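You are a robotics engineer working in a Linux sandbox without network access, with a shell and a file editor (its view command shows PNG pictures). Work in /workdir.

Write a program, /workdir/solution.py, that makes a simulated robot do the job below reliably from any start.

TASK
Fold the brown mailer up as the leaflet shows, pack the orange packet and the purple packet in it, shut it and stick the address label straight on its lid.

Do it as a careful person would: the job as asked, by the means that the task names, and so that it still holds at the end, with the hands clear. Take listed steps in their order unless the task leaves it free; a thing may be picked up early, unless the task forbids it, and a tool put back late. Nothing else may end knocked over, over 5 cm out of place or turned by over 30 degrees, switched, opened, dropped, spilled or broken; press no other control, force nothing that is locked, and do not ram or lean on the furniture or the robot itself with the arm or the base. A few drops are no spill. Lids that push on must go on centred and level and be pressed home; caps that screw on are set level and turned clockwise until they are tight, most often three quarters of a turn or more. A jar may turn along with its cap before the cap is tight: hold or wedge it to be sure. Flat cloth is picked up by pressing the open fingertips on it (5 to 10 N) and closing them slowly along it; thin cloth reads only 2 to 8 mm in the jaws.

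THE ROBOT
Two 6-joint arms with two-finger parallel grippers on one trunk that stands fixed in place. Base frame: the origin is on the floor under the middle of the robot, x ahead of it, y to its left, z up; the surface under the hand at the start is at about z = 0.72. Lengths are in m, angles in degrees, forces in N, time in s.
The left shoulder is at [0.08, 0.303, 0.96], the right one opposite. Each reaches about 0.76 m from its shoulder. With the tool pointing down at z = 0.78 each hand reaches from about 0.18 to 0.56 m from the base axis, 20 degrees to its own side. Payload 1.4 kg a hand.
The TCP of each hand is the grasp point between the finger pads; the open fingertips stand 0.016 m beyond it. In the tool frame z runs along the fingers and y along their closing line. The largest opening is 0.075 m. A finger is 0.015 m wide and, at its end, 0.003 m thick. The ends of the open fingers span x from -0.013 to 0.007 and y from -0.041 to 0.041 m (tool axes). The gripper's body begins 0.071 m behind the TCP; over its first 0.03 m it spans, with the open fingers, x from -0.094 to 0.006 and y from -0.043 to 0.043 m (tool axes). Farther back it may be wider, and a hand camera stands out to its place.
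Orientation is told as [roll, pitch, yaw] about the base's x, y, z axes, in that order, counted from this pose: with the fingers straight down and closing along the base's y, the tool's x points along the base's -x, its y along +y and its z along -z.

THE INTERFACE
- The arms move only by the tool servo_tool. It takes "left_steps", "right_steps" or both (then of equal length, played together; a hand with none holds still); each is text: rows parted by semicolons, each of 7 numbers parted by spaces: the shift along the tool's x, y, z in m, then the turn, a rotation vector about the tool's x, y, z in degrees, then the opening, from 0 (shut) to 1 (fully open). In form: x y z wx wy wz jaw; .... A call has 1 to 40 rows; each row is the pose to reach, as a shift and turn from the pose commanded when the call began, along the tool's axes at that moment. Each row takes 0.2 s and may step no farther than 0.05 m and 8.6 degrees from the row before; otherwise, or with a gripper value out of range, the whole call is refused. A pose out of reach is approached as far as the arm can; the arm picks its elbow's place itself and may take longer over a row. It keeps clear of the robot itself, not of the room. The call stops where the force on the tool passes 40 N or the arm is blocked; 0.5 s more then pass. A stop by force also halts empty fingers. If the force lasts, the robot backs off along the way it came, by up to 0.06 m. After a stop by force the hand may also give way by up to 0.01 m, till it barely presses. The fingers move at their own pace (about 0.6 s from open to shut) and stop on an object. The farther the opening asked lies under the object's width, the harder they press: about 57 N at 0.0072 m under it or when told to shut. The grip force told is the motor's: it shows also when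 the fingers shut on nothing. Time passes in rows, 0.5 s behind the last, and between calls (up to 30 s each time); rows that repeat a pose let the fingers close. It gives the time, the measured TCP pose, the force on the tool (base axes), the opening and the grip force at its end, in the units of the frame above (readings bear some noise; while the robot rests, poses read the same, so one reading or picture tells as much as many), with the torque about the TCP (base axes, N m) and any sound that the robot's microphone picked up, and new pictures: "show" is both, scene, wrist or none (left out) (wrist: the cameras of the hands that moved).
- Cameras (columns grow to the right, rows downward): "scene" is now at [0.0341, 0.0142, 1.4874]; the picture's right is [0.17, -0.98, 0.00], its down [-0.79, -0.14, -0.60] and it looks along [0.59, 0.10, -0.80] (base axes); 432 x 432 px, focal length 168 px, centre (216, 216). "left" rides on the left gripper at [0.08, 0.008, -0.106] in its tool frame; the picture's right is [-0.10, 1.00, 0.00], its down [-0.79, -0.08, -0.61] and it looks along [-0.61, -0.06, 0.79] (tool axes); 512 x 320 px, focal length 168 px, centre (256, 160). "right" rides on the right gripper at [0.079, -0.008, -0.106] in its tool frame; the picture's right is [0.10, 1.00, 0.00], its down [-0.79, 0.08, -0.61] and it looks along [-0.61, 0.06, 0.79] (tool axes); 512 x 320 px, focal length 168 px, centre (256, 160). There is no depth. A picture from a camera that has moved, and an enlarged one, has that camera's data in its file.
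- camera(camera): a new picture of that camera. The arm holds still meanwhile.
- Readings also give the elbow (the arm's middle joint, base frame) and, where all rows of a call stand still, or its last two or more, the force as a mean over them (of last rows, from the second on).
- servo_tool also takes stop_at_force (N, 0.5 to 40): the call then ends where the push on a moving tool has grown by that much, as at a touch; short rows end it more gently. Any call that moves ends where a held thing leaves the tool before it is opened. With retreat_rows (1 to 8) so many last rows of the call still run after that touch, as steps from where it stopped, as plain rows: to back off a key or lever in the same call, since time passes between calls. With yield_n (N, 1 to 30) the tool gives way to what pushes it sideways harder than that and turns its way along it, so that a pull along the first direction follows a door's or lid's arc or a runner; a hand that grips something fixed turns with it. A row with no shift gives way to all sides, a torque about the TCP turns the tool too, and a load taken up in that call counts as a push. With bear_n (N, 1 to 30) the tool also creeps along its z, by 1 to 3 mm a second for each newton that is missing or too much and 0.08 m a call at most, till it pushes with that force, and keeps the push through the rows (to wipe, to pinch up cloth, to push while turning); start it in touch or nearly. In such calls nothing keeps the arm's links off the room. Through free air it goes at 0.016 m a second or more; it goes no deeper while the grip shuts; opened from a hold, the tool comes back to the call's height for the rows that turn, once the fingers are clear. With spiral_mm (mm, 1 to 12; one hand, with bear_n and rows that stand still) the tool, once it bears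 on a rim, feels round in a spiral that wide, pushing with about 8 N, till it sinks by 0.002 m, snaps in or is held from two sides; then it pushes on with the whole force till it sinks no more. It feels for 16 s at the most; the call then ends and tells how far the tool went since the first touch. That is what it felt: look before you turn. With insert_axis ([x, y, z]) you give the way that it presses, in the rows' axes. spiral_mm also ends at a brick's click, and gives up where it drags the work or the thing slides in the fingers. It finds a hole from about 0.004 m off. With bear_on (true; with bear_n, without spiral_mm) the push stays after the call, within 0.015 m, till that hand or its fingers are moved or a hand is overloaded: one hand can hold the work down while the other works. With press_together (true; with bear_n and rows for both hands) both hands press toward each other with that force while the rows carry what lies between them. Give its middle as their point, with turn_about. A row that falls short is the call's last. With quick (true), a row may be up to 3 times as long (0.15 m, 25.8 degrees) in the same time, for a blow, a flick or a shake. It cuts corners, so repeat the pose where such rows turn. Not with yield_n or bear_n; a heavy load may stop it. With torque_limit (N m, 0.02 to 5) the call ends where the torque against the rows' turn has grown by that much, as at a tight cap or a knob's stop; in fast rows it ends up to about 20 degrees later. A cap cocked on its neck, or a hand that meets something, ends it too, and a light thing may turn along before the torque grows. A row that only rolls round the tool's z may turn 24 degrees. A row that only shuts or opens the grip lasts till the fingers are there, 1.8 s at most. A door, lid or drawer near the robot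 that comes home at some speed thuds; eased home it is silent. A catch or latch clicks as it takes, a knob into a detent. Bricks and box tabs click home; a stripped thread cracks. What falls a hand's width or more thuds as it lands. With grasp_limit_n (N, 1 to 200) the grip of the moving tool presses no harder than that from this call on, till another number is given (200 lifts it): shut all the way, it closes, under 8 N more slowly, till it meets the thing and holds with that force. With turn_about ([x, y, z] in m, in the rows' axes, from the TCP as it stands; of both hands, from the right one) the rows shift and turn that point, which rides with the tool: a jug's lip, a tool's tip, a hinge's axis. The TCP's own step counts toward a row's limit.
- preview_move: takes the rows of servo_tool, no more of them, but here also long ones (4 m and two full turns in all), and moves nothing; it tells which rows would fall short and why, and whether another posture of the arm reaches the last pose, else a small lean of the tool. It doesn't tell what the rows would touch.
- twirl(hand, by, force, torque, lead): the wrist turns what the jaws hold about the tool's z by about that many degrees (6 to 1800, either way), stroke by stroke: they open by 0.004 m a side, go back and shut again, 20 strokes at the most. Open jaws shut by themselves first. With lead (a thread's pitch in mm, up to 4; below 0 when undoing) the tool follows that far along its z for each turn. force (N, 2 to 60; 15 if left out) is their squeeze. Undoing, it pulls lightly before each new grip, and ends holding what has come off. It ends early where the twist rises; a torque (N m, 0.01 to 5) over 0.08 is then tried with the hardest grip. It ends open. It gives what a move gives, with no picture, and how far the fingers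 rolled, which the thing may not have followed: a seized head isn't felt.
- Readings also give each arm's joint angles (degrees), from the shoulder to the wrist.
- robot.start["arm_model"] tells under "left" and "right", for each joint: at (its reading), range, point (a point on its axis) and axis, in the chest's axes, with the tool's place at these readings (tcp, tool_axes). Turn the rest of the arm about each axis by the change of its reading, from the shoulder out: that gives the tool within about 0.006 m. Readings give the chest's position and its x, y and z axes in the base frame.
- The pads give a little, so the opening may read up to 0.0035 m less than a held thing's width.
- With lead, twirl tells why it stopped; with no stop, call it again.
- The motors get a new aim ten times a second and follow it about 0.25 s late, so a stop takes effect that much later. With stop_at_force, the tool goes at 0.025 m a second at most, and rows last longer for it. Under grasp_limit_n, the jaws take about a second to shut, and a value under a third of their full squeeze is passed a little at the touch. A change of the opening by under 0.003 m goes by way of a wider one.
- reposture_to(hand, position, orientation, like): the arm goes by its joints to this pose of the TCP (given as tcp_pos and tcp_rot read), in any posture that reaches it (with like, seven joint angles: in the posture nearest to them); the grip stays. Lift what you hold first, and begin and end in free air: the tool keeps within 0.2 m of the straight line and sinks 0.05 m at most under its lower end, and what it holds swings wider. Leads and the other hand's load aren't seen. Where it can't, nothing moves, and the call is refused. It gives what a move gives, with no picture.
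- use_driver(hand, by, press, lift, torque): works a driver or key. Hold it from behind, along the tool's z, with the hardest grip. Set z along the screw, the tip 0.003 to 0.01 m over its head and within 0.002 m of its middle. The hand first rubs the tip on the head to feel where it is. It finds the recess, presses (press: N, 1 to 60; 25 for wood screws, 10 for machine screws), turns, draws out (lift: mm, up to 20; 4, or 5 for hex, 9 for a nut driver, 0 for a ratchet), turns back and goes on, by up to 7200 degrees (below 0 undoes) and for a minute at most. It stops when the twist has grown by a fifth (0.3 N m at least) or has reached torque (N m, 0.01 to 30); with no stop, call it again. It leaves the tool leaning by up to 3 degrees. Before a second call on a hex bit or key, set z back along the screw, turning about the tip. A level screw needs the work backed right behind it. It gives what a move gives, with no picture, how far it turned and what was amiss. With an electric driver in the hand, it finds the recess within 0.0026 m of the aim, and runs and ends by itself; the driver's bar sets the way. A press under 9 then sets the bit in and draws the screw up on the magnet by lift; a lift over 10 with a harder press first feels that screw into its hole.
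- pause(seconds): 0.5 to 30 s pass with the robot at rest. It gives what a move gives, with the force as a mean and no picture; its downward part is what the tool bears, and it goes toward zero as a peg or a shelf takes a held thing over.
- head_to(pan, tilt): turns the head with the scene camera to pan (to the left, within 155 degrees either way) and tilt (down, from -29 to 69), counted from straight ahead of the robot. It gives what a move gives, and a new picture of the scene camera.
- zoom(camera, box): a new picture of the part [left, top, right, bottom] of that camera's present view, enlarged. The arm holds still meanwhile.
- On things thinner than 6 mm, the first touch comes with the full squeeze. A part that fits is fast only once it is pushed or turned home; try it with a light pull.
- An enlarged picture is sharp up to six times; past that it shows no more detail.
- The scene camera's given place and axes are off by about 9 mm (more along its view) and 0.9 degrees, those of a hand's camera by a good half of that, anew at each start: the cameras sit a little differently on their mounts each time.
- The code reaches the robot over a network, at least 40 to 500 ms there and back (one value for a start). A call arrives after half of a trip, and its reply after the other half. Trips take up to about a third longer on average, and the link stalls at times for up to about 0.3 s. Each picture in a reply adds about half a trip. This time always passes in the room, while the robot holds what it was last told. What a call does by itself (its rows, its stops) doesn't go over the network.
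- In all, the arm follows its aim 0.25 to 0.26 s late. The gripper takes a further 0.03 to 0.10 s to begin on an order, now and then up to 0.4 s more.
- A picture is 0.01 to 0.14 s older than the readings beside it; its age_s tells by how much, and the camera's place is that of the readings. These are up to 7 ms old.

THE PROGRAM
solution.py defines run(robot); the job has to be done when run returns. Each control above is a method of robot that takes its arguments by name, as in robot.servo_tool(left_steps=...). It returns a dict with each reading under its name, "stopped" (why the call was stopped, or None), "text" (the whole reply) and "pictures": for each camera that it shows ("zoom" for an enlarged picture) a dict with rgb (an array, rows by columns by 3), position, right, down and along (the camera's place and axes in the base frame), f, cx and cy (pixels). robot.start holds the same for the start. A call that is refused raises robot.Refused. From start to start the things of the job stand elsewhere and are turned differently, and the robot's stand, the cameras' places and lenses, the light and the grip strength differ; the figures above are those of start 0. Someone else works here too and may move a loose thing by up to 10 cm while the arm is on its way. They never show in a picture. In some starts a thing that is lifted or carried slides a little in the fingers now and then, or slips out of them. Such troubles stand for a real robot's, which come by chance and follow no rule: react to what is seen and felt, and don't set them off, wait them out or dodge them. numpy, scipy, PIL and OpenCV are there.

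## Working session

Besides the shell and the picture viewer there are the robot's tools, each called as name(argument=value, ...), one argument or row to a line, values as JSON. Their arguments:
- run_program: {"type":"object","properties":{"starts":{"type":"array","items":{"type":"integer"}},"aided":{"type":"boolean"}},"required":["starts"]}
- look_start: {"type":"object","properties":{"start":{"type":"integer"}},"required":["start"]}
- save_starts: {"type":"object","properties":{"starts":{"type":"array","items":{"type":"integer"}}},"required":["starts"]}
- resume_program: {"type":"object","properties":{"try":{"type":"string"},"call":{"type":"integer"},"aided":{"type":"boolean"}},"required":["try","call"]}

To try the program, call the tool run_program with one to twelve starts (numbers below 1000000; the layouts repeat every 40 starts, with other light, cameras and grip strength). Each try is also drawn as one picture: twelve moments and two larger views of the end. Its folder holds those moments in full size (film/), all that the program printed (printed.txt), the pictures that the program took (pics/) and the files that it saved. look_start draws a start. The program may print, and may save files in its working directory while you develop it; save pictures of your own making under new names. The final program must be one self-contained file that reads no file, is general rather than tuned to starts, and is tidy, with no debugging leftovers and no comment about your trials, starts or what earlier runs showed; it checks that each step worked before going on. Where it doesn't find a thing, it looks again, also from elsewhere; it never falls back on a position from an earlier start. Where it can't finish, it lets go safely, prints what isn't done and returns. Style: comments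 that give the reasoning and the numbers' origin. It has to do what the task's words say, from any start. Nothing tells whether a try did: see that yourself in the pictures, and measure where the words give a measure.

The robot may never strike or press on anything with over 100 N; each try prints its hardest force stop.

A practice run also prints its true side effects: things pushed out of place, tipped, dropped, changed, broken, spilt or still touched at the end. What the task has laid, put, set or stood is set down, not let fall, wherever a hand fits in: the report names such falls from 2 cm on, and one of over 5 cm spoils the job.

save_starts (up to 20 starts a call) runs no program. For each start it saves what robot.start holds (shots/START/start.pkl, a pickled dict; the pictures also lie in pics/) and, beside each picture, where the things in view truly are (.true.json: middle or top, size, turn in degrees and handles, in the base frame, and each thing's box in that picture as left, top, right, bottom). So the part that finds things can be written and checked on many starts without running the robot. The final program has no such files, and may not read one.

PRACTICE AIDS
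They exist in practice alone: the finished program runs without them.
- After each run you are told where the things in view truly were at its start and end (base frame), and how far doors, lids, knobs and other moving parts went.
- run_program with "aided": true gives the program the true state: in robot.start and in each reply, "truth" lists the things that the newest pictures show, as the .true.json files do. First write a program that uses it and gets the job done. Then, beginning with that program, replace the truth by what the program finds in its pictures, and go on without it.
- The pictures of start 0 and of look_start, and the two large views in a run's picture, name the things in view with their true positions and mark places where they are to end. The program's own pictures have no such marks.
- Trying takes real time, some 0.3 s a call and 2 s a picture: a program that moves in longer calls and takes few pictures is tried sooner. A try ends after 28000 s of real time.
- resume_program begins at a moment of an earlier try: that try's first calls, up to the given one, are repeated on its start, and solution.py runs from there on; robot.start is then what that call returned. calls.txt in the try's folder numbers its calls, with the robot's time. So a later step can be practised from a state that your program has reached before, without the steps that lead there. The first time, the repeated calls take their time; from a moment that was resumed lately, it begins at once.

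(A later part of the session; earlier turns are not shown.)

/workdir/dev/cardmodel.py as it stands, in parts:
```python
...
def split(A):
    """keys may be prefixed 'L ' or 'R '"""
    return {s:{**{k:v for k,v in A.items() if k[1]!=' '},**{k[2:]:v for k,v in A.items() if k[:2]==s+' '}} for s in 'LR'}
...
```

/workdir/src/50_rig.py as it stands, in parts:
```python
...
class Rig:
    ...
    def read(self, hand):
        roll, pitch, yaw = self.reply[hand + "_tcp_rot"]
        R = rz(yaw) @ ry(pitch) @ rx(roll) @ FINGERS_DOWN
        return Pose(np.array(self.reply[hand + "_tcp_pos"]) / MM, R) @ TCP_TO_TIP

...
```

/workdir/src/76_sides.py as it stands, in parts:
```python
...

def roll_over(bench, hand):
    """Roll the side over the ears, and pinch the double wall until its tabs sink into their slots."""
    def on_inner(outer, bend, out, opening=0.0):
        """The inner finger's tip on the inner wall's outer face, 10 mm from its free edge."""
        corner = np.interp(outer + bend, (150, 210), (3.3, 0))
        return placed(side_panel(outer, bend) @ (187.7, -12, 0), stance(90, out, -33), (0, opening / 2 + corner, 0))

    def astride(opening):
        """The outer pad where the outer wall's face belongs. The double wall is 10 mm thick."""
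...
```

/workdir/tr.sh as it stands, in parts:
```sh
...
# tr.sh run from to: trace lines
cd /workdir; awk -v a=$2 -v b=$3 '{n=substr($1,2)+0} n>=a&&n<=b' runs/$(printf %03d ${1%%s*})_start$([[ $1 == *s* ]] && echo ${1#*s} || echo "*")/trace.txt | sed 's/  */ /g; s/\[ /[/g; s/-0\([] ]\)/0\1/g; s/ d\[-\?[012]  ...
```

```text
truly, parts that move: brown mailer left outer wall turns from 90 (shut) to 0 (open) degrees: -0 at the start, -0.1 to 91.1 on the way, 51.9 at the end; brown mailer left front ear turns from 90 (shut) to 0 (open) degrees: -0 at the start, -26.2 to 157.6 on the way, 89.3 at the end; brown mailer left wall top turns from 90 (shut) to 0 (open) degrees: 0 at the start, -0.4 to 89.2 on the way, 70 at the end; brown mailer left inner wall turns from 90 (shut) to 0 (open) degrees: 0 at the start, -5.1 to 111.7 on the way, 65.9 at the end; brown mailer front wall turns from 90 (shut) to 0 (open) degrees: 0 at the start, 0 to 145.7 on the way, 85.5 at the end; brown mailer left back ear turns from 90 (shut) to 0 (open) degrees: 0 at the start, -10 to 150.9 on the way, 85.4 at the end; brown mailer lid turns from 90 (shut) to 0 (open) degrees: -0 at the start, -0.2 to 11.6 on the way, 1 at the end; brown mailer back wall turns from 90 (shut) to 0 (open) degrees: -0 at the start, -0.2 to 140.8 on the way, 81.8 at the end

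start 43: the program ran to its end; ended at 1079 s after 462 calls; force stops 0; side effects: ord mailer is still touched; picture: runs/115_start43/film.png
truly, at the start (base frame, m): brown mailer middle [0.45, -0.208, 0.721], turned 12.0 degrees; orange packet middle [0.48, 0.285, 0.728], turned 177.0 degrees; brown mailer inside top [0.449, -0.204, 0.723], turned 12.0 degrees; purple packet middle [0.553, 0.083, 0.728], turned 143.0 degrees; address label middle [0.468, -0.42, 0.795], turned -90.0 degrees; brown mailer tuck flap middle [0.403, 0.02, 0.721], turned to -0.0 degrees (shut 90.0, open 0.0); brown mailer left outer wall middle [0.341, -0.231, 0.721], turned to -0.0 degrees (shut 90.0, open 0.0); brown mailer left wall top middle [0.311, -0.237, 0.721], turned to 0.0 degrees (shut 90.0, open 0.0); brown mailer left lid wing middle [0.328, -0.071, 0.721], turned to 0.0 degrees (shut 90.0, open 0.0); brown mailer left inner wall middle [0.281, -0.243, 0.721], turned to 0.0 degrees (shut 90.0, open 0.0); brown mailer left back ear middle [0.333, -0.152, 0.721], turned to 0.0 degrees (shut 90.0, open 0.0); brown mailer lid middle [0.418, -0.053, 0.721], turned to -0.0 degrees (shut 90.0, open 0.0); brown mailer left front ear middle [0.365, -0.306, 0.721], turned to -0.0 degrees (shut 90.0, open 0.0); brown mailer back wall middle [0.434, -0.13, 0.721], turned to -0.0 degrees (shut 90.0, open 0.0); brown mailer front wall middle [0.466, -0.286, 0.721], turned to 0.0 degrees (shut 90.0, open 0.0); brown mailer right lid wing middle [0.508, -0.034, 0.721], turned to 0.0 degrees (shut 90.0, open 0.0)
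truly, at the end (base frame, m): brown mailer middle [0.381, 0.033, 0.721], turned -85.0 degrees; brown mailer inside top [0.385, 0.033, 0.723], turned -85.0 degrees; purple packet middle [0.641, 0.231, 0.728], turned 149.0 degrees; brown mailer back wall middle [0.437, 0.038, 0.749], turned to 81.8 degrees (shut 90.0, open 0.0); brown mailer right back ear middle [0.422, -0.045, 0.751], turned to 86.5 degrees (shut 90.0, open 0.0); brown mailer right front ear middle [0.356, -0.048, 0.749], turned to 92.6 degrees (shut 90.0, open 0.0); brown mailer front wall middle [0.326, 0.028, 0.749], turned to 85.5 degrees (shut 90.0, open 0.0); brown mailer right outer wall middle [0.391, -0.077, 0.722], turned to 0.2 degrees (shut 90.0, open 0.0); brown mailer lid middle [0.447, 0.039, 0.826], turned to 0.8 degrees (shut 90.0, open 0.0); brown mailer left back ear middle [0.407, 0.118, 0.751], turned to 83.5 degrees (shut 90.0, open 0.0); brown mailer right wall top middle [0.394, -0.108, 0.722], turned to -0.1 degrees (shut 90.0, open 0.0); brown mailer left front ear middle [0.342, 0.11, 0.749], turned to 89.3 degrees (shut 90.0, open 0.0); brown mailer right lid wing middle [0.456, -0.052, 0.827], turned to 0.3 degrees (shut 90.0, open 0.0); brown mailer left inner wall middle [0.373, 0.122, 0.777], turned to 65.5 degrees (shut 90.0, open 0.0); brown mailer left outer wall middle [0.372, 0.133, 0.743], turned to 51.9 degrees (shut 90.0, open 0.0); brown mailer left wall top middle [0.37, 0.149, 0.768], turned to 50.2 degrees (shut 90.0, open 0.0)
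truly, parts that move: brown mailer tuck flap turns from 90 (shut) to 0 (open) degrees: -0 at the start, -1.4 to 0.3 on the way, -1.4 at the end; brown mailer left outer wall turns from 90 (shut) to 0 (open) degrees: -0 at the start, -0 to 91.2 on the way, 51.9 at the end; brown mailer left wall top turns from 90 (shut) to 0 (open) degrees: 0 at the start, -0.3 to 89.9 on the way, 50.2 at the end; brown mailer left lid wing turns from 90 (shut) to 0 (open) degrees: 0 at the start, -0.1 to 4.5 on the way, 1.4 at the end; brown mailer left inner wall turns from 90 (shut) to 0 (open) degrees: 0 at the start, -1.2 to 111.2 on the way, 65.5 at the end; brown mailer left back ear turns from 90 (shut) to 0 (open) degrees: 0 at the start, -12.4 to 147.9 on the way, 83.5 at the end; brown mailer lid turns from 90 (shut) to 0 (open) degrees: -0 at the start, -0.1 to 10.8 on the way, 0.8 at the end; brown mailer left front ear turns from 90 (shut) to 0 (open) degrees: -0 at the start, -23.1 to 157.3 on the way, 89.3 at the end

start 45: the program ran to its end; ended at 1199 s after 502 calls; force stops 2, the hardest at 40 N; side effects: none; picture: runs/115_start45/film.png
truly, at the start (base frame, m): brown mailer middle [0.425, 0.038, 0.721], turned -88.0 degrees; orange packet middle [0.342, 0.403, 0.728], turned 167.0 degrees; brown mailer inside top [0.429, 0.038, 0.723], turned -88.0 degrees; purple packet middle [0.547, 0.319, 0.728], turned 10.0 degrees; address label middle [0.346, -0.329, 0.795], turned -65.0 degrees; brown mailer right front ear middle [0.35, -0.067, 0.721], turned to -0.0 degrees (shut 90.0, open 0.0); brown mailer front wall middle [0.346, 0.035, 0.721], turned to 0.0 degrees (shut 90.0, open 0.0); brown mailer left front ear middle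 [0.343, 0.138, 0.721], turned to -0.0 degrees (shut 90.0, open 0.0); brown mailer right outer wall middle [0.429, -0.073, 0.721], turned to -0.0 degrees (shut 90.0, open 0.0); brown mailer left inner wall middle [0.42, 0.21, 0.721], turned to 0.0 degrees (shut 90.0, open 0.0); brown mailer right wall top middle [0.43, -0.104, 0.721], turned to 0.0 degrees (shut 90.0, open 0.0); brown mailer left wall top middle [0.421, 0.18, 0.721], turned to 0.0 degrees (shut 90.0, open 0.0); brown mailer left outer wall middle [0.422, 0.149, 0.721], turned to -0.0 degrees (shut 90.0, open 0.0); brown mailer right inner wall middle [0.431, -0.134, 0.721], turned to 0.0 degrees (shut 90.0, open 0.0); brown mailer left back ear middle [0.501, 0.143, 0.721], turned to 0.0 degrees (shut 90.0, open 0.0); brown mailer right back ear middle [0.507, -0.062, 0.721], turned to 0.0 degrees (shut 90.0, open 0.0)
truly, at the end (base frame, m): brown mailer middle [0.401, -0.006, 0.721], turned -64.0 degrees; purple packet middle [0.403, -0.009, 0.747], turned -66.0 degrees; address label middle [0.412, -0.023, 0.776], turned -65.0 degrees; die spring middle [0.31, -0.584, 0.73], turned -90.0 degrees; label feeder middle [0.389, -0.309, 0.757], turned -65.0 degrees; side guide middle [0.4, -0.56, 0.728], turned -90.0 degrees; pin cap middle [0.33, 0.635, 0.738], turned -47.0 degrees; die spring middle [0.31, -0.636, 0.73], turned -90.0 degrees; side guide middle [0.4, -0.61, 0.728], turned -90.0 degrees; axle cap middle [0.395, 0.634, 0.742], turned 81.0 degrees; die spring middle [0.31, -0.688, 0.73], turned -90.0 degrees; pressure bar middle [0.405, -0.67, 0.726], turned -90.0 degrees; feed block middle [0.505, -0.575, 0.738], turned -90.0 degrees; bobbin cradle middle [0.415, 0.68, 0.73], turned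 -90.0 degrees; die spring middle [0.31, -0.74, 0.73], turned -90.0 degrees; paper bobbin middle [0.47, 0.71, 0.777], turned -118.0 degrees
truly, parts that move: brown mailer right front ear turns from 90 (shut) to 0 (open) degrees: -0 at the start, -28 to 153.4 on the way, 89.4 at the end; brown mailer front wall turns from 90 (shut) to 0 (open) degrees: 0 at the start, 0 to 146.9 on the way, 86.5 at the end; brown mailer left front ear turns from 90 (shut) to 0 (open) degrees: -0 at the start, -28 to 156.5 on the way, 89.4 at the end; brown mailer right outer wall turns from 90 (shut) to 0 (open) degrees: -0 at the start, -0.7 to 90.5 on the way, 89.5 at the end; brown mailer left inner wall turns from 90 (shut) to 0 (open) degrees: 0 at the start, -5.6 to 110.7 on the way, 97.3 at the end; brown mailer right wall top turns from 90 (shut) to 0 (open) degrees: 0 at the start, -0.5 to 95.3 on the way, 81.3 at the end; brown mailer left wall top turns from 90 (shut) to 0 (open) degrees: 0 at the start, -0.3 to 99.1 on the way, 81.9 at the end; brown mailer left outer wall turns from 90 (shut) to 0 (open) degrees: -0 at the start, -0.1 to 90.8 on the way, 89.5 at the end

start 46: the program ran to its end; ended at 1011 s after 428 calls; force stops 3, the hardest at 40 N; side effects: ord mailer is still touched; picture: runs/115_start46/film.png
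truly, at the start (base frame, m): brown mailer middle [0.409, 0.051, 0.721], turned 177.0 degrees; orange packet middle [0.338, 0.323, 0.728], turned 137.0 degrees; brown mailer inside top [0.409, 0.047, 0.723], turned 177.0 degrees; purple packet middle [0.56, 0.264, 0.728], turned 38.0 degrees; address label middle [0.495, -0.254, 0.795], turned -83.0 degrees; brown mailer right back ear middle [0.302, -0.022, 0.721], turned to 0.0 degrees (shut 90.0, open 0.0); brown mailer right lid wing middle [0.309, -0.103, 0.721], turned to 0.0 degrees (shut 90.0, open 0.0); brown mailer right wall top middle [0.267, 0.058, 0.721], turned to -0.0 degrees (shut 90.0, open 0.0); brown mailer right outer wall middle [0.298, 0.057, 0.721], turned to -0.0 degrees (shut 90.0, open 0.0); brown mailer right inner wall middle [0.237, 0.06, 0.721], turned to -0.0 degrees (shut 90.0, open 0.0); brown mailer back wall middle [0.405, -0.029, 0.721], turned to -0.0 degrees (shut 90.0, open 0.0); brown mailer lid middle [0.401, -0.107, 0.721], turned to -0.0 degrees (shut 90.0, open 0.0); pin cap middle [0.33, 0.635, 0.738], turned -47.0 degrees; brown mailer tuck flap middle [0.397, -0.182, 0.721], turned to -0.0 degrees (shut 90.0, open 0.0); brown mailer right front ear middle [0.31, 0.135, 0.721], turned to -0.0 degrees (shut 90.0, open 0.0); axle cap middle [0.395, 0.634, 0.742], turned 81.0 degrees
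truly, at the end (base frame, m): brown mailer middle [0.386, 0.087, 0.721], turned -92.0 degrees; orange packet middle [0.342, 0.35, 0.728], turned 140.0 degrees; brown mailer inside top [0.39, 0.086, 0.723], turned -92.0 degrees; purple packet middle [0.623, 0.311, 0.728], turned 41.0 degrees; address label middle [0.495, -0.254, 0.795], turned -83.0 degrees; brown mailer back wall middle [0.443, 0.085, 0.749], turned to 81.0 degrees (shut 90.0, open 0.0); brown mailer right back ear middle [0.418, 0.003, 0.751], turned to 84.2 degrees (shut 90.0, open 0.0); brown mailer right front ear middle [0.352, 0.011, 0.749], turned to 98.1 degrees (shut 90.0, open 0.0); brown mailer front wall middle [0.332, 0.088, 0.749], turned to 86.2 degrees (shut 90.0, open 0.0); brown mailer right outer wall middle [0.383, -0.024, 0.722], turned to 0.1 degrees (shut 90.0, open 0.0); brown mailer lid middle [0.454, 0.084, 0.826], turned to 1.2 degrees (shut 90.0, open 0.0); brown mailer left back ear middle [0.423, 0.168, 0.751], turned to 82.5 degrees (shut 90.0, open 0.0); brown mailer right wall top middle [0.382, -0.055, 0.722], turned to -0.2 degrees (shut 90.0, open 0.0); brown mailer left front ear middle [0.357, 0.168, 0.749], turned to 89.5 degrees (shut 90.0, open 0.0); brown mailer right lid wing middle [0.451, -0.007, 0.827], turned to 0.3 degrees (shut 90.0, open 0.0); brown mailer left inner wall middle [0.389, 0.178, 0.78], turned to 70.7 degrees (shut 90.0, open 0.0)
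truly, parts that move: brown mailer right back ear turns from 90 (shut) to 0 (open) degrees: 0 at the start, -8.6 to 150 on the way, 84.2 at the end; brown mailer right lid wing turns from 90 (shut) to 0 (open) degrees: 0 at the start, 0 to 0.5 on the way, 0.3 at the end; brown mailer right wall top turns from 90 (shut) to 0 (open) degrees: -0 at the start, -0.6 to -0 on the way, -0.2 at the end; brown mailer right outer wall turns from 90 (shut) to 0 (open) degrees: -0 at the start, -0.4 to 4.1 on the way, 0.1 at the end; brown mailer right inner wall turns from 90 (shut) to 0 (open) degrees: -0 at the start, -0 to 0.7 on the way, 0.2 at the end; brown mailer back wall turns from 90 (shut) to 0 (open) degrees: -0 at the start, -0.2 to 140.1 on the way, 81 at the end; brown mailer lid turns from 90 (shut) to 0 (open) degrees: -0 at the start, -0.3 to 11.1 on the way, 1.2 at the end; brown mailer tuck flap turns from 90 (shut) to 0 (open) degrees: -0 at the start, -0 to 0.5 on the way, 0.2 at the end

start 47: the program ran to its end; ended at 453 s after 228 calls; force stops 0; side effects: ord mailer right inner is still touched; picture: runs/115_start47/film.png
truly, at the start (base frame, m): brown mailer middle [0.349, -0.099, 0.721], turned -102.0 degrees; orange packet middle [0.34, 0.253, 0.728], turned -144.0 degrees; brown mailer inside top [0.353, -0.1, 0.723], turned -102.0 degrees; purple packet middle [0.603, 0.149, 0.728], turned 100.0 degrees; address label middle [0.411, -0.373, 0.795], turned -103.0 degrees; brown mailer right outer wall middle [0.326, -0.207, 0.721], turned to -0.0 degrees (shut 90.0, open 0.0); brown mailer right wall top middle [0.319, -0.238, 0.721], turned to 0.0 degrees (shut 90.0, open 0.0); brown mailer left front ear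 middle [0.294, 0.018, 0.721], turned to -0.0 degrees (shut 90.0, open 0.0); brown mailer right back ear middle [0.405, -0.216, 0.721], turned to 0.0 degrees (shut 90.0, open 0.0); brown mailer right inner wall middle [0.313, -0.267, 0.721], turned to 0.0 degrees (shut 90.0, open 0.0); brown mailer right front ear middle [0.251, -0.183, 0.721], turned to -0.0 degrees (shut 90.0, open 0.0); brown mailer left wall top middle [0.379, 0.04, 0.721], turned to 0.0 degrees (shut 90.0, open 0.0); brown mailer left inner wall middle [0.385, 0.069, 0.721], turned to 0.0 degrees (shut 90.0, open 0.0); brown mailer back wall middle [0.428, -0.116, 0.721], turned to -0.0 degrees (shut 90.0, open 0.0); brown mailer left outer wall middle [0.373, 0.01, 0.721], turned to -0.0 degrees (shut 90.0, open 0.0); brown mailer front wall middle [0.271, -0.082, 0.721], turned to 0.0 degrees (shut 90.0, open 0.0)
truly, at the end (base frame, m): brown mailer middle [0.388, 0.06, 0.722], turned -87.0 degrees; orange packet middle [0.338, 0.322, 0.728], turned -132.0 degrees; brown mailer inside top [0.392, 0.06, 0.723], turned -87.0 degrees; purple packet middle [0.647, 0.235, 0.728], turned 101.0 degrees; brown mailer right inner wall middle [0.396, -0.112, 0.721], turned to 0.4 degrees (shut 90.0, open 0.0); brown mailer right wall top middle [0.395, -0.082, 0.721], turned to -0.2 degrees (shut 90.0, open 0.0); brown mailer right outer wall middle [0.393, -0.051, 0.722], turned to -0.2 degrees (shut 90.0, open 0.0); brown mailer right front ear middle [0.334, -0.045, 0.748], turned to -13.2 degrees (shut 90.0, open 0.0); brown mailer right back ear middle [0.471, -0.038, 0.723], turned to 0.8 degrees (shut 90.0, open 0.0); brown mailer left front ear middle [0.324, 0.159, 0.747], turned to -13.2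 degrees (shut 90.0, open 0.0); brown mailer left inner wall middle [0.379, 0.232, 0.722], turned to 0.2 degrees (shut 90.0, open 0.0); brown mailer left wall top middle [0.38, 0.202, 0.722], turned to -0.2 degrees (shut 90.0, open 0.0); brown mailer left outer wall middle [0.382, 0.171, 0.722], turned to 0.1 degrees (shut 90.0, open 0.0); brown mailer right lid wing middle [0.551, -0.023, 0.724], turned to 0.5 degrees (shut 90.0, open 0.0); brown mailer front wall middle [0.334, 0.057, 0.749], turned to 87.6 degrees (shut 90.0, open 0.0); brown mailer left back ear middle [0.461, 0.167, 0.723], turned to 0.3 degrees (shut 90.0, open 0.0)
truly, parts that move: brown mailer right outer wall turns from 90 (shut) to 0 (open) degrees: -0 at the start, -14.1 to 4.2 on the way, -0.2 at the end; brown mailer right wall top turns from 90 (shut) to 0 (open) degrees: 0 at the start, -0.4 to 5.5 on the way, -0.2 at the end; brown mailer left front ear turns from 90 (shut) to 0 (open) degrees: -0 at the start, -28.1 to -0 on the way, -13.2 at the end; brown mailer right back ear turns from 90 (shut) to 0 (open) degrees: 0 at the start, -1 to 1 on the way, 0.8 at the end; brown mailer right inner wall turns from 90 (shut) to 0 (open) degrees: 0 at the start, 0 to 8.9 on the way, 0.4 at the end; brown mailer right front ear turns from 90 (shut) to 0 (open) degrees: -0 at the start, -28.1 to 0.1 on the way, -13.2 at the end; brown mailer left wall top turns from 90 (shut) to 0 (open) degrees: 0 at the start, -0.4 to 0 on the way, -0.2 at the end; brown mailer left inner wall turns from 90 (shut) to 0 (open) degrees: 0 at the start, 0 to 0.5 on the way, 0.2 at the end

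start 50: the program ran to its end; ended at 1107 s after 489 calls; force stops 0; side effects: ord mailer is still touched; picture: runs/115_start50/film.png
truly, at the start (base frame, m): brown mailer middle [0.441, 0.053, 0.721], turned 97.0 degrees; orange packet middle [0.443, 0.347, 0.728], turned -180.0 degrees; brown mailer inside top [0.437, 0.053, 0.723], turned 97.0 degrees; purple packet middle [0.589, 0.345, 0.728], turned -81.0 degrees; address label middle [0.399, -0.322, 0.795], turned -67.0 degrees; brown mailer left lid wing middle [0.295, -0.057, 0.721], turned to 0.0 degrees (shut 90.0, open 0.0); brown mailer left back ear middle [0.376, -0.058, 0.721], turned to 0.0 degrees (shut 90.0, open 0.0); brown mailer left wall top middle [0.459, -0.087, 0.721], turned to 0.0 degrees (shut 90.0, open 0.0); brown mailer left inner wall middle [0.462, -0.117, 0.721], turned to 0.0 degrees (shut 90.0, open 0.0); brown mailer left outer wall middle [0.455, -0.057, 0.721], turned to -0.0 degrees (shut 90.0, open 0.0); brown mailer lid middle [0.284, 0.034, 0.721], turned to -0.0 degrees (shut 90.0, open 0.0); brown mailer right back ear middle [0.351, 0.146, 0.721], turned to 0.0 degrees (shut 90.0, open 0.0); brown mailer right inner wall middle [0.42, 0.224, 0.721], turned to 0.0 degrees (shut 90.0, open 0.0); brown mailer back wall middle [0.362, 0.044, 0.721], turned to -0.0 degrees (shut 90.0, open 0.0); brown mailer right wall top middle [0.424, 0.194, 0.721], turned to 0.0 degrees (shut 90.0, open 0.0); brown mailer right lid wing middle [0.272, 0.125, 0.721], turned to 0.0 degrees (shut 90.0, open 0.0)
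truly, at the end (base frame, m): brown mailer middle [0.376, 0.056, 0.721], turned -84.0 degrees; brown mailer inside top [0.38, 0.056, 0.723], turned -84.0 degrees; purple packet middle [0.589, 0.345, 0.728], turned -81.0 degrees; address label middle [0.399, -0.322, 0.795], turned -67.0 degrees; brown mailer back wall middle [0.433, 0.062, 0.749], turned to 81.7 degrees (shut 90.0, open 0.0); brown mailer right back ear middle [0.419, -0.022, 0.751], turned to 83.9 degrees (shut 90.0, open 0.0); brown mailer right front ear middle [0.354, -0.027, 0.749], turned to 91.1 degrees (shut 90.0, open 0.0); brown mailer front wall middle [0.322, 0.049, 0.749], turned to 85.3 degrees (shut 90.0, open 0.0); brown mailer right outer wall middle [0.389, -0.055, 0.722], turned to 0.4 degrees (shut 90.0, open 0.0); brown mailer lid middle [0.443, 0.063, 0.826], turned to 1.3 degrees (shut 90.0, open 0.0); brown mailer right wall top middle [0.392, -0.085, 0.722], turned to -0.2 degrees (shut 90.0, open 0.0); brown mailer left back ear middle [0.401, 0.14, 0.751], turned to 85.7 degrees (shut 90.0, open 0.0); brown mailer left front ear middle [0.336, 0.132, 0.749], turned to 89.3 degrees (shut 90.0, open 0.0); brown mailer right lid wing middle [0.453, -0.028, 0.827], turned to 0.2 degrees (shut 90.0, open 0.0); brown mailer left inner wall middle [0.366, 0.146, 0.78], turned to 66.4 degrees (shut 90.0, open 0.0); brown mailer left wall top middle [0.363, 0.172, 0.768], turned to 43.9 degrees (shut 90.0, open 0.0)
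truly, parts that move: brown mailer left lid wing turns from 90 (shut) to 0 (open) degrees: 0 at the start, 0 to 4.9 on the way, 1.5 at the end; brown mailer left back ear turns from 90 (shut) to 0 (open) degrees: 0 at the start, -9.4 to 148 on the way, 85.7 at the end; brown mailer left wall top turns from 90 (shut) to 0 (open) degrees: 0 at the start, -0.5 to 82.5 on the way, 43.9 at the end; brown mailer left inner wall turns from 90 (shut) to 0 (open) degrees: 0 at the start, -2.1 to 112 on the way, 66.4 at the end; brown mailer left outer wall turns from 90 (shut) to 0 (open) degrees: -0 at the start, -0.7 to 91.5 on the way, 89.3 at the end; brown mailer lid turns from 90 (shut) to 0 (open) degrees: -0 at the start, -0.2 to 11.6 on the way, 1.3 at the end; brown mailer right back ear turns from 90 (shut) to 0 (open) degrees: 0 at the start, -9.4 to 147.8 on the way, 83.9 at the end; brown mailer right inner wall turns from 90 (shut) to 0 (open) degrees: 0 at the start, 0 to 2 on the way, 0.3 at the end

start 51: the program ran to its end; ended at 430 s after 219 calls; force stops 2, the hardest at 45 N; side effects: ord mailer back is still touched; ord mailer right inner is still touched; picture: runs/115_start51/film.png
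truly, at the start (base frame, m): brown mailer middle [0.381, 0.195, 0.721], turned -105.0 degrees; orange packet middle [0.262, 0.349, 0.728], turned -152.0 degrees; brown mailer inside top [0.385, 0.194, 0.723], turned -105.0 degrees; purple packet middle [0.554, 0.339, 0.728], turned 84.0 degrees; address label middle [0.343, -0.269, 0.795], turned -105.0 degrees; brown mailer left front ear middle [0.332, 0.315, 0.721], turned to -0.0 degrees (shut 90.0, open 0.0); brown mailer right inner wall middle [0.336, 0.029, 0.721], turned to 0.0 degrees (shut 90.0, open 0.0); brown mailer right wall top middle [0.344, 0.058, 0.721], turned to 0.0 degrees (shut 90.0, open 0.0); brown mailer left wall top middle [0.418, 0.332, 0.721], turned to 0.0 degrees (shut 90.0, open 0.0); brown mailer left outer wall middle [0.41, 0.302, 0.721], turned to -0.0 degrees (shut 90.0, open 0.0); brown mailer right outer wall middle [0.352, 0.088, 0.721], turned to -0.0 degrees (shut 90.0, open 0.0); brown mailer right front ear middle [0.278, 0.116, 0.721], turned to -0.0 degrees (shut 90.0, open 0.0); brown mailer left inner wall middle [0.426, 0.361, 0.721], turned to 0.0 degrees (shut 90.0, open 0.0); brown mailer front wall middle [0.304, 0.216, 0.721], turned to 0.0 degrees (shut 90.0, open 0.0); brown mailer right back ear middle [0.43, 0.075, 0.721], turned to 0.0 degrees (shut 90.0, open 0.0); brown mailer left back ear middle [0.484, 0.274, 0.721], turned to 0.0 degrees (shut 90.0, open 0.0)
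truly, at the end (base frame, m): brown mailer middle [0.287, 0.057, 0.721], turned -52.0 degrees; orange packet middle [0.262, 0.349, 0.728], turned -152.0 degrees; purple packet middle [0.573, 0.365, 0.728], turned 86.0 degrees; address label middle [0.343, -0.269, 0.795], turned -105.0 degrees; brown mailer right inner wall middle [0.394, -0.079, 0.721], turned to 0.5 degrees (shut 90.0, open 0.0); brown mailer left back ear middle [0.251, 0.159, 0.741], turned to -8.7 degrees (shut 90.0, open 0.0); brown mailer right wall top middle [0.375, -0.055, 0.721], turned to -0.5 degrees (shut 90.0, open 0.0); brown mailer left outer wall middle [0.219, 0.144, 0.722], turned to 0.2 degrees (shut 90.0, open 0.0); brown mailer right outer wall middle [0.356, -0.031, 0.721], turned to -0.0 degrees (shut 90.0, open 0.0); brown mailer left lid wing middle [0.208, 0.111, 0.79], turned to 1.3 degrees (shut 90.0, open 0.0); brown mailer back wall middle [0.312, 0.076, 0.74], turned to 139.3 degrees (shut 90.0, open 0.0); brown mailer right back ear middle [0.378, -0.002, 0.741], turned to -8.7 degrees (shut 90.0, open 0.0); brown mailer left wall top middle [0.199, 0.168, 0.722], turned to -0.2 degrees (shut 90.0, open 0.0); brown mailer right front ear middle [0.301, -0.061, 0.748], turned to -22.8 degrees (shut 90.0, open 0.0); brown mailer lid middle [0.265, 0.039, 0.79], turned to 0.5 degrees (shut 90.0, open 0.0); brown mailer left front ear middle [0.176, 0.098, 0.747], turned to -22.8 degrees (shut 90.0, open 0.0)
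truly, parts that move: brown mailer left front ear turns from 90 (shut) to 0 (open) degrees: -0 at the start, -45 to 0.2 on the way, -22.8 at the end; brown mailer right inner wall turns from 90 (shut) to 0 (open) degrees: 0 at the start, 0 to 0.6 on the way, 0.5 at the end; brown mailer right wall top turns from 90 (shut) to 0 (open) degrees: 0 at the start, -0.5 to 0 on the way, -0.5 at the end; brown mailer left wall top turns from 90 (shut) to 0 (open) degrees: 0 at the start, -0.6 to 0 on the way, -0.2 at the end; brown mailer left outer wall turns from 90 (shut) to 0 (open) degrees: -0 at the start, -0 to 1.8 on the way, 0.2 at the end; brown mailer right outer wall turns from 90 (shut) to 0 (open) degrees: -0 at the start, -0.1 to 3.6 on the way, -0 at the end; brown mailer right front ear turns from 90 (shut) to 0 (open) degrees: -0 at the start, -45 to -0 on the way, -22.8 at the end; brown mailer left inner wall turns from 90 (shut) to 0 (open) degrees: 0 at the start, 0 to 0.7 on the way, 0.3 at the end

start 52: the program ran to its end; ended at 931 s after 396 calls; force stops 0; side effects: ord mailer is still touched; picture: runs/115_start52/film.png
truly, at the start (base frame, m): brown mailer middle [0.454, -0.031, 0.721], turned 33.0 degrees; orange packet middle [0.355, 0.31, 0.728], turned -37.0 degrees; brown mailer inside top [0.452, -0.028, 0.723], turned 33.0 degrees; purple packet middle [0.492, 0.3, 0.728], turned -68.0 degrees; address label middle [0.44, -0.312, 0.795], turned -61.0 degrees; brown mailer left front ear middle [0.412, -0.154, 0.721], turned to -0.0 degrees (shut 90.0, open 0.0); brown mailer left wall top middle [0.336, -0.11, 0.721], turned to 0.0 degrees (shut 90.0, open 0.0); brown mailer left outer wall middle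 [0.361, -0.093, 0.721], turned to -0.0 degrees (shut 90.0, open 0.0); brown mailer left inner wall middle [0.31, -0.126, 0.721], turned to 0.0 degrees (shut 90.0, open 0.0); brown mailer tuck flap middle [0.325, 0.163, 0.721], turned to -0.0 degrees (shut 90.0, open 0.0); brown mailer lid middle [0.367, 0.101, 0.721], turned to -0.0 degrees (shut 90.0, open 0.0); brown mailer left lid wing middle [0.289, 0.051, 0.721], turned to 0.0 degrees (shut 90.0, open 0.0); brown mailer left back ear middle [0.325, -0.022, 0.721], turned to 0.0 degrees (shut 90.0, open 0.0); brown mailer front wall middle [0.498, -0.098, 0.721], turned to 0.0 degrees (shut 90.0, open 0.0); label feeder middle [0.482, -0.289, 0.757], turned -61.0 degrees; brown mailer right lid wing middle [0.443, 0.152, 0.721], turned to 0.0 degrees (shut 90.0, open 0.0)
truly, at the end (base frame, m): brown mailer middle [0.392, 0.066, 0.721], turned -93.0 degrees; orange packet middle [0.358, 0.323, 0.728], turned -35.0 degrees; brown mailer inside top [0.396, 0.066, 0.723], turned -93.0 degrees; address label middle [0.44, -0.312, 0.795], turned -61.0 degrees; brown mailer right back ear middle [0.422, -0.018, 0.751], turned to 82.1 degrees (shut 90.0, open 0.0); brown mailer back wall middle [0.449, 0.064, 0.749], turned to 81.8 degrees (shut 90.0, open 0.0); brown mailer right front ear middle [0.357, -0.012, 0.749], turned to 89.1 degrees (shut 90.0, open 0.0); brown mailer front wall middle [0.337, 0.069, 0.749], turned to 85.2 degrees (shut 90.0, open 0.0); brown mailer right outer wall middle [0.387, -0.044, 0.722], turned to 0.1 degrees (shut 90.0, open 0.0); brown mailer lid middle [0.459, 0.063, 0.826], turned to 0.9 degrees (shut 90.0, open 0.0); brown mailer right wall top middle [0.386, -0.075, 0.722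], turned to -0.1 degrees (shut 90.0, open 0.0); brown mailer right lid wing middle [0.455, -0.029, 0.827], turned to 0.3 degrees (shut 90.0, open 0.0); brown mailer left back ear middle [0.43, 0.147, 0.751], turned to 84.5 degrees (shut 90.0, open 0.0); brown mailer left front ear middle [0.364, 0.148, 0.749], turned to 89.3 degrees (shut 90.0, open 0.0); brown mailer left wall top middle [0.398, 0.183, 0.768], turned to 50.8 degrees (shut 90.0, open 0.0); brown mailer left inner wall middle [0.396, 0.155, 0.777], turned to 64.9 degrees (shut 90.0, open 0.0)
truly, parts that move: brown mailer left front ear turns from 90 (shut) to 0 (open) degrees: -0 at the start, -26.7 to 158.8 on the way, 89.3 at the end; brown mailer left wall top turns from 90 (shut) to 0 (open) degrees: 0 at the start, -0.3 to 90.6 on the way, 50.8 at the end; brown mailer left outer wall turns from 90 (shut) to 0 (open) degrees: -0 at the start, -0 to 90.6 on the way, 72.7 at the end; brown mailer left inner wall turns from 90 (shut) to 0 (open) degrees: 0 at the start, -4.1 to 111.9 on the way, 64.9 at the end; brown mailer tuck flap turns from 90 (shut) to 0 (open) degrees: -0 at the start, -0 to 0.3 on the way, 0.1 at the end; brown mailer lid turns from 90 (shut) to 0 (open) degrees: -0 at the start, -0.1 to 11.3 on the way, 0.9 at the end; brown mailer left lid wing turns from 90 (shut) to 0 (open) degrees: 0 at the start, -0.1 to 5.8 on the way, 1.3 at the end; brown mailer left back ear turns from 90 (shut) to 0 (open) degrees: 0 at the start, -10.3 to 147 on the way, 84.5 at the end
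```

```bash
cd /workdir; cat lg.py; for d in runs/115_*; do echo $d $(grep -c "lift_inner_wall:9 " $d/trace.txt) $(grep "^==" $d/log.txt | tail -1) $(grep -E "^EXC|^label" $d/log.txt | cut -c1-60); done
```

```text
#!/usr/bin/env python3
# lg.py 103s44[:fromstep] ... : compact log
import sys,re,glob
for a in sys.argv[1:]:
    a,_,fr=a.partition(':');r,_,s=a.partition('s')
    for d in sorted(glob.glob(f'/workdir/runs/{int(r):03d}_start{s or "*"}')):
        print('\n####',d[14:],end='');on=True
        for l in open(d+'/log.txt'):
            l=re.sub(r' +',' ',l).replace('[ ','[').strip()
            l=re.sub(r' d\[(-?[0-2] ?){3}\]| MIS=0.0[01]\d| n[12]\b','',l).replace('-0 ','0 ').replace('-0]','0]')
            if m:=re.match(r'== (\d+) .* call (\d+) t\d+ ?(?:box)?(.*)',l):
                on=int(m[1])>=int(fr or 1)
                if on: print(f'\n{m[1]}@{m[2]}{m[3]}',end='')
                continue
            if not on or re.fullmatch(r'#\d+ \S+',l): continue
            l=re.sub(r'^#(\d+) (\w{1,9})\w*:\d+',r'\1\2',l);l=re.sub(r'stopped in row \d+ \((.)\w+ hand\): the force on the tool passed its limit at ',r'STOP \1',l)
            l=re.sub(r'hand out of reach: rows? [\d, ]+\(row \d+: ','',l);l=re.sub(r"\{'name.*?\}",'',l)
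            print(' |',l[:230],end='')
print()
runs/115_start43 2 == 9 roll the left wall over call 376 t760 box [377 31] -85 EXC Failed("the left wall's tabs do not take") ['roll_side:f
runs/115_start45 2 == 19 END call 501 t1199 box [397 -15] -66 label [20.1 2.4] -1.0 {'name': 'address label', 'centre': [
runs/115_start46 1 == 9 roll the left wall over call 356 t712 box [383 89] -92 EXC Failed("the left wall's tabs do not take") ['roll_side:f
runs/115_start47 0 == 3 lift the back wall call 168 t300 box [380 66] -86 EXC Failed('the back wall does not lift') ['break_back_creas
runs/115_start50 3 == 9 roll the left wall over call 415 t796 box [374 45] -85 EXC Failed("the left wall's tabs do not take") ['roll_side:f
runs/115_start51 0 == 4 raise the back wall call 167 t275 box [386 88] -87 EXC Failed('the back wall does not stay up') ['raise_back_wa
runs/115_start52 1 == 9 roll the left wall over call 309 t618 box [388 64] -91 EXC Failed("the left wall's tabs do not take") ['roll_side:f
runs/115_start57 1 == 9 roll the left wall over call 309 t600 box [380 81] -88 EXC Failed("the left wall's tabs do not take") ['roll_side:f
runs/115_start61 1 == 9 roll the left wall over call 232 t552 box [385 67] -90 EXC Failed("the left wall's tabs do not take") ['roll_side:f
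runs/115_start73 1 == 9 roll the left wall over call 470 t813 box [379 97] -86 EXC Failed("the left wall's tabs do not take") ['roll_side:f
```

```bash
cd /workdir && t(){ grep -E "roll_over|carry_side_up:(19|16)|press_wall" runs/$1/trace.txt | head -$2 | sed 's/  */ /g; s/\[ /[/g; s/-0\([] ]\)/0\1/g; s/ t[0-9][0-9]* / /; s/roll_over//; s/L[fb]e=[0-9]* //g'; }; t 111_start44 7; echo; t 115_start61 20; echo; t 115_start52 11;  ./lg.py 115s61:8 115s52:8 | cut -c1-400
```

```text
#308 carry_side_up:19 d[1 0 0] Lo=90 Lt=14 Li=-4 |l [75 -1 94] e[10 -8 -3] F[6 0 -3] w2.1 H24
#319 :14 d[1 0 1] |l [154 -14 89] e[1 -2 0] F[1 -1 3] H21
#320 :15 d[1 0 1] Lo=90 Lt=69 Li=10 |l [63 -8 56] e[-1 -1 2] F[0 0 5] w74.1 H21
#321 :20 d[1 0 1] Lt=99 Li=44 |l [68 -4 25] e[-2 7 5] F[0 0 3] w33.7 H21
#322 :23 d[1 0 1] Li=59 |l [72 -4 23] e[0 1 1] F[3 -2 4] w23.5 H20
#323 :26 d[1 0 1] B=86 Lt=74 Li=106 |l [80 -3 23] e[1 1 1] F[2 -3 2] w8.9 H20
#324 :27 d[1 0 1] Lt=78 Li=101 |l [79 -4 23] e[1 0 1] F[0 1 2] w13.4 H20

#229 carry_side_up:16 d[1 0 -1] Lo=91 Lt=14 Li=-4 |l [74 0 94] e[10 -6 -3] F[6 -1 -3] w2.2 H26
#230 carry_side_up:19 d[3 -2 0] tilt1 Lo=49 Lt=37 Li=4 |l [123 5 81] e[0 3 1] F[-3 2 0] w2.2 H24
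#240 :15 d[0 -1 0] Lo=47 |l [154 -13 91] e[1 -1 1] F[1 0 3] H22
#241 :16 d[0 -1 0] Lo=90 Lt=70 Li=11 |l [65 -8 54] e[0 0 1] F[0 -3 4] w74.1 H22
#242 :21 d[0 -1 0] Lt=88 Li=58 |l [68 -5 25] e[-2 7 4] F[1 0 1] w33.3 H22
#243 :24 d[0 -1 0] Li=71 |l [73 -4 23] e[0 1 1] F[3 -3 3] w23.7 H22
#245 :27 d[0 -2 0] F=86 Lt=69 Li=111 |l [80 -3 23] e[0 2 1] F[-1 1 0] w8.6 H18
#246 :28 d[0 -2 0] Li=100 |l [76 -3 23] e[-1 2 1] F[2 -3 2] w17.2 H18
#247 :27 d[0 -2 0] Li=111 |l [80 -3 22] e[1 2 1] F[-2 1 1] w8.4 H19
#248 :28 d[0 -2 0] Li=104 |l [79 -3 23] e[1 2 1] F[1 -2 0] w14.4 H20
#249 :32 d[0 -2 0] Li=66 |l [170 -35 139] e[0 0 -1] F[-2 -5 0] H19
#252 :20 d[0 0 0] Lo=77 Lt=50 |l [65 -9 54] e[2 -1 0] F[4 -3 2] w60.0 H19
#253 :21 d[0 0 0] Lo=88 Lt=65 Li=84 |l [69 -9 23] e[-1 3 3] F[2 -2 2] w33.2 H19
#254 :24 d[0 0 0] Lt=71 Li=91 |l [73 -8 21] e[0 1 1] F[2 -2 2] w23.4 H20
#256 :27 d[0 0 0] Lo=90 Lt=69 Li=111 |l [80 -7 21] e[0 2 1] F[-1 1 0] w8.6 H20
#257 :28 d[0 0 0] Li=103 |l [77 -7 21] e[-1 2 1] F[0 -1 0] w14.6 H21
#260 :27 d[0 0 0] Li=110 |l [79 -7 21] e[0 1 1] F[-1 1 1] w8.7 H17
#261 :28 d[0 0 0] Li=103 |l [77 -7 21] e[-1 1 1] F[0 0 5] w14.0 H17
#262 :32 d[0 0 0] Li=66 |l [170 -34 140] e[0 1 0] F[-1 -5 0] H18
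#272 :20 d[0 0 -1] Lo=75 |l [67 -9 53] e[4 -1 -1] F[3 -2 3] w59.8 H17

#306 carry_side_up:16 d[-1 0 -1] Lo=89 Lt=16 Li=-4 |l [75 0 97] e[10 -6 -1] F[3 -1 0] w2.0 H24
#307 carry_side_up:19 d[0 -1 -1] Lo=44 Lt=43 Li=4 |l [126 2 80] e[2 1 0] F[-2 1 -1] w2.0 H22
#317 :15 d[-1 1 -1] |l [155 -13 88] e[0 -1 1] F[2 2 2] w0.2 H22
#318 :16 d[-1 1 -1] Lo=90 Lt=71 Li=10 |l [66 -8 54] e[1 -1 1] F[1 -3 4] w73.5 H22
#319 :21 d[0 1 -1] Lt=89 Li=57 |l [69 -5 26] e[-1 6 5] F[1 2 3] w31.0 H21
#320 :24 d[0 1 -1] Li=67 |l [73 -5 24] e[0 0 1] F[3 -2 3] w24.1 H21
#322 :27 d[4 0 0] Lt=69 Li=111 |l [84 -6 23] e[4 0 1] F[1 1 3] w8.5 H25
#323 :28 d[4 0 0] Li=105 |l [82 -6 23] e[4 0 0] F[1 -1 4] w12.6 H26
#324 :27 d[4 0 0] Li=112 |l [84 -5 22] e[4 0 0] F[3 -3 3] w8.5 H25
#325 :28 d[4 0 0] F=86 Li=106 |l [82 -5 22] e[4 0 0] F[5 -1 2] w11.7 H26
#326 :32 d[4 -1 -1] Lt=51 |l [171 -35 140] e[1 0 0] F[-1 -4 0] w0.2 H25

#### 115_start61
8@219 [383 65] -89 | 232raise_sid mv[-2 2 -1] Lo=49 Lt=37
9@232 [385 67] -90 | 239right_wal F=87. B=85. | ! 244 roll_over:27 stopped in row 4 (left hand): the held thing left the tool | 251roll_side Lt=52 Li=67. | ! 255 roll_over:27 stopped in row 10 (left hand): the held thing left the tool | 271right_wal Lt=53/50 | 296roll_side Lfe=91. | EXC Failed("the left wall's tabs do not take") ['roll_side:for _ in attempts(5, f"the {hand} wall\'s', 'attempts:rai
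#### 115_start52
8@296 [387 64] -91 | 309raise_sid Lo=44 Lt=40/36
9@309 [388 64] -91 | 316right_wal F=87. B=85. | ! 321 roll_over:27 stopped in row 18 (left hand): the held thing left the tool | 328roll_side mv[-4 1 0] Lfe=95/89 Lo=52 Lt=52. Li=68 | ! 336 roll_over:27 stopped in row 8 (left hand): the held thing left the tool | 393roll_side mv[2 -1 0] Lo=89. Lt=83 Li=47/106 | EXC Failed("the left wall's tabs do not take") ['roll_side:for _ in attempts(5, f"the {
```

```bash
cd /workdir && cat > dev/rolls.py <<'E'
import sys,glob,re
for r in sys.argv[1:]:
  for d in sorted(glob.glob(f'/workdir/runs/{r}_start*')):
    A={};out=[];prev=0;last=''
    log=open(d+'/log.txt').read();cl={int(m) for m in re.findall(r'! (\d+) .*click',log)}
    for l in open(d+'/trace.txt'):
        n=int(l.split()[0][1:]);A.update(re.findall(r'\b([LR][oti]|[LR][fb]e|F|B)=(-?\d+)',l));c=l.split()[2]
        if c.startswith(('roll_over','press_wall')):
            h=re.search(r'\|(.) \[([^\]]*)\]',l);s=h[1].upper();w=re.search(r' w([\d.]+)',l)
            if not last.startswith(('roll_over','press_wall')) or (c.startswith('roll') and last.startswith('roll') and int(c[10:])<int(last[10:])-3): out.append([s])
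            else: out[-1].append(f"{A.get(s+'t')}/{A.get(s+'i')}"+(f"w{float(w[1]):.1f}" if w and 1<float(w[1])<20 else '')+('S' if n-prev>1 else '')+('*' if cl&set(range(prev+1,n+1)) else ''))
        prev=n;last=c
    seen={}
    for o in out:
        seen[o[0]]=seen.get(o[0],0)+1
        if seen[o[0]]==1 or '*' in ''.join(o): print(d[14:],seen[o[0]],*o)
E
python3 dev/rolls.py 111 115
```

```text
111_start44 1 L 69/10 99/44 99/59 74/106w8.9 78/101w13.4 78/101w8.7 78/101w14.0 78/101 78/101S 93/87* 93/87
111_start44 1 R 70/9 99/46 99/59 70/110w8.7 71/102w14.1 70/110w8.5 75/104w13.8 75/104 75/104S 81/99* 81/99
111_start48 1 L 72/8 99/43 99/59 80/100w8.9S* 80/99w13.8 80/99
111_start48 1 R 69/9 99/42 99/58 72/108w8.5 77/102w13.6 79/102w9.0 79/99w14.3* 79/99
111_start61 1 L 69/79 69/100 69/100 56/95w5.3 56/93w14.0 53/90w7.0 51/88w14.3 51/58
111_start66 1 L 73/8 99/44 99/58 70/110w8.8S 70/104w13.8 77/104w8.7 77/102w13.8 77/102 77/102S 81/99* 81/99
111_start66 1 R 68/9 98/45 98/60 76/105w8.7S 77/102w13.6 80/102w8.8* 80/100w14.3 80/100
111_start73 1 L 48/102 40/127 40/131 33/133w4.7 32/131w13.1 28/122w6.0 28/119w13.7 28/80
115_start43 1 L 65/15 88/57 88/67 72/108w8.8 69/108w13.6 69/110w8.6 69/103w14.0 69/64
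115_start45 1 L 72/9 99/43 99/58 70/110w8.7S 70/110w13.7 70/110w8.7S 70/110w14.1 70/110 70/110S 70/110 70/110 70/110 68/81 75/86 70/110w8.4S 70/110w13.9 70/110w8.8 70/107w13.8 70/107 70/107S 70/107 70/107 70/107 68/81 76/86 69/111w8.7S 69/103w14.2 78/103w8.7S 78/101w14.0 78/101 78/101S 82/98* 82/98
115_start45 1 R 70/12 95/49 90/68 77/103w8.7S 77/103w14.3 80/101w8.7* 80/101w14.0 80/101
115_start46 1 L 67/14 71/74 71/90 67/113w8.6 63/109w14.1 63/116w8.7 63/112w12.5 63/69
115_start50 1 L 65/14 82/65 79/82 68/112w8.9S 68/106w14.2 68/112w8.6 68/104w13.7 68/66
115_start52 1 L 71/10 89/57 89/67 69/111w8.5S 69/105w12.6 69/112w8.5 69/106w11.7 51/106
115_start57 1 L 71/9 95/50 92/66 70/110w8.3 70/110w14.8 70/110w8.6 70/104w12.5 70/65
115_start61 1 L 70/11 88/58 88/71 69/111w8.6S 69/100w17.2 69/111w8.4 69/104w14.4 69/66
115_start73 1 L 71/9 88/58 88/69 70/110w8.6S 70/104w13.5 70/111w8.4S 70/101w14.1 70/65
```

```bash
cd /workdir && for s in 43 45 46 50 52 57 61 73; do echo s$s $(grep -E "lift_inner_wall|carry_side_up" runs/115_start$s/trace.txt | sed 's/  */ /g' | awk '{s=""; for(i=1;i<=NF;i++) if($i ~ /^[LR][oti]=/) s=s substr($i,2,1) substr($i,4); if(s!="") printf "%s:%s ", substr($3,1,1) substr($3,index($3,":")+1), s}'); done; ./lg.py 115s47:3 115s51:3 115s45:8 115s46:8 | cut -c1-520
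```

```text
s43 l17:t2i2 l19:i-1 l17:t5i1 l19:o3t60i18 l22:o0t30i5 c12:o10t61i15 c14:t65 c16:o91t10i-1 c19:o55t30i6
s45 l17:i2 l19:o4t58i13 l22:o0t28i-0 c12:o6t67i12 c14:t71i14 c16:o91t15i-6 c19:o50t38i2 l19:o6t57i14 l22:o0t28i1 c12:o7t63i13 c14:t67i16 c16:o90t13i-3 c19:o53t33i4
s46 l19:o6t54i13 l22:o0t26i-0 c12:o5t66i12 c14:t72 c16:o92t14i-6 c19:o47t41i3 c20:t34
s50 l17:t2 l17:t4 l19:o4t56i20 l22:o0t27i6 c12:o7t61i18 c14:t65i20 c16:o92t11i-2 c19:o49t35i6 c20:t30o0
s52 l19:o8t50i15 l22:o0t23i2 c12:o3t69i14 c14:t72 c16:o89t16i-4 c19:o44t43i4 c20:t36
s57 l19:o5t57i13 l22:o0t27i-0 c12:o8t66i12 c14:t70 c16:o91t14i-6 c19:o55t34i1
s61 l19:o8t52i14 l22:o0t24i-0 c12:o4t66i12 c14:t70i15 c16:o91t14i-4 c19:o49t37i4
s73 l17:i2 l19:o6t56i13 l22:o0t26i-0 c12:o7t66i12 c14:t70i14 c16:o91t14i-5 c19:o50t37i2 c20:t34

#### 115_start47
3@168 [380 66] -86 | 186has_moved mv[-1 6 0] d[-1 4 0] tilt8 F=97 B=-3/10 | 197square_up mv[-1 11 0] d[-1 5 0] tilt9 Lbe=-7/0 Rbe=-4/1 | 199has_moved d[-2 5 1] tilt9 | 202hold_down d[-2 6 0] tilt10 Lw=-5 | 212break_bac F=87. Lbe=2 Lw=1 Rbe=2. | 215has_moved mv[-1 4 0] d[-1 3 0] tilt7 F=96 | 218hold_down d[-1 5 0] tilt8 Lbe=-8 | 228break_bac mv[0 -4 -1] F=87. Lbe=2 | EXC Failed('the back wall does not lift') ['break_back_crease:for _ in attempts(3, "the back wall does', 'attempts:raise Failed(complaint)']
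#### 115_start51
3@150 [386 89] -88 | ! 161 break_back_crease:16 STOP l45 N | ! 162 break_back_crease:16 STOP l41 N | 167break_bac B=18
4@167 [386 88] -87 | 173raise_bac mv[-1 -6 2] B=80 | 180raise_bac mv[0 -11 3] | 188raise_bac mv[1 -25 7] | 196raise_bac mv[0 -24 7] | 205raise_bac mv[2 -36 11] | ! 209 press_over:13 left the arm would meet the robot's body; short by 0.005 m and 1.0 degrees) | ! 210 press_over:13 left the arm would meet the robot's body; short by 0.007 m and 1.0 degrees) | ! 217 push_back_wall:7 left the arm would meet the robot's body; short by 0.014 m and 4.0 degrees) | 219raise_bac mv[0 -15 5] B=140. Lfe=0 Lbe=-10. Rbe=-10. | EXC
#### 115_start45
8@205 [382 51] -88 | ! 217 carry_side_up:20 STOP r40 N | 220raise_sid mv[-4 2 -1] Lo=49 Lt=37
9@220 [384 55] -89 | 227right_wal F=88. B=91. | ! 236 roll_over:27 stopped in row 4 (left hand): the held thing left the tool | ! 237 roll_over:27 stopped in row 27 (left hand): the held thing left the tool | 245roll_side B=86. Lbe=86/90 Lo=90. Lt=84/69 Li=38/109 | 259roll_side Lt=95/70 Li=65/107 | 274roll_side Lt=74/78 Li=64/101 | ! 276 press_wall_top:4 heard: click, click | 278roll_side Lfe=89. Lt=82. Li=98.
10@278 [386 51] -89 | 285hold_down mv[2 2 0] | ! 297 carry_side_up:20 STOP l40 N | 300raise_sid mv[6 1 1] Ro=48 Rt=36
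11@300 [388 43] -88 | ! 312 roll_over:27 heard: click, click | 316roll_side Ro=89. Rt=82 Ri=98.
12@316 [389 44] -89
13@316 [389 44] -89 | 320has_moved Rt=82. | 331fold_wing Rw=94
14@332 [388 45] -88 | 334has_moved Rw=94. | 344fold_wing Lw=98
15@345 [388 45] -88 | #350 match pack:12 [347 397] -16 c0.89 | 354has_moved Lw=98. | 362pack mv[1 -2 0] | #363 match is_packed:3 [380 40] -88 c0.46
16@363 [386 43] -88 | #368 match pack:12 [551 309] 10 c0.95 | #381 match is_packed:3 [383 40] -88 c0.88
17@381 [386 43] -88 | 394shut_mail d[5 -6 0] Lid=36. Tk=31 | 395has_moved mv[-5 5 1] | 418shut_mail Tk=69 | 438shut_mail d[1 12 0] Lid=98/95 Tk=81 | 439has_moved mv[-1 -13 1]
18@440 [378 48] -86 | #443 find label [333 -333] 113 c0.92 | 444stick_lab Lid=92 Tk=86 Lw=92 | 458square_up mv[-9 1 -1] | #462 match take_label:11 [328 -336] -67 c0.90 d[-2 -4 0] | ! limit 469 stick_label:15 right 1 of 21 | #470 match see_label:3 [408 -30] -64 c0.85 d[-2 -4 1] tilt26 | 471stick_lab Tk=86. | #491 match see_label:3 [407 -31] -67 c0.96 tilt2
19@501 [397 -15] -66 | label [20.1 2.4] -1.0  {}
#### 115_start46
8@343 [383 88] -92 | 356raise_sid Lo=48 Lt=35.
9@356 [383 89] -92 | 363right_wal F=88. B=83. | 373roll_side Lfe=94/89 Lt=58 Li=57/69 | 380right_wal Lbe=88/82 | 389roll_side Lbe=105/82 | 393right_wal Lfe=90. Lt=58/39 | 406right_wal Lbe=92/82 | EXC Failed("the left wall's tabs do not take") ['roll_side:for _ in attempts(5, f"the {hand} wall\'s', 'attempts:raise Failed(complaint)']
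```

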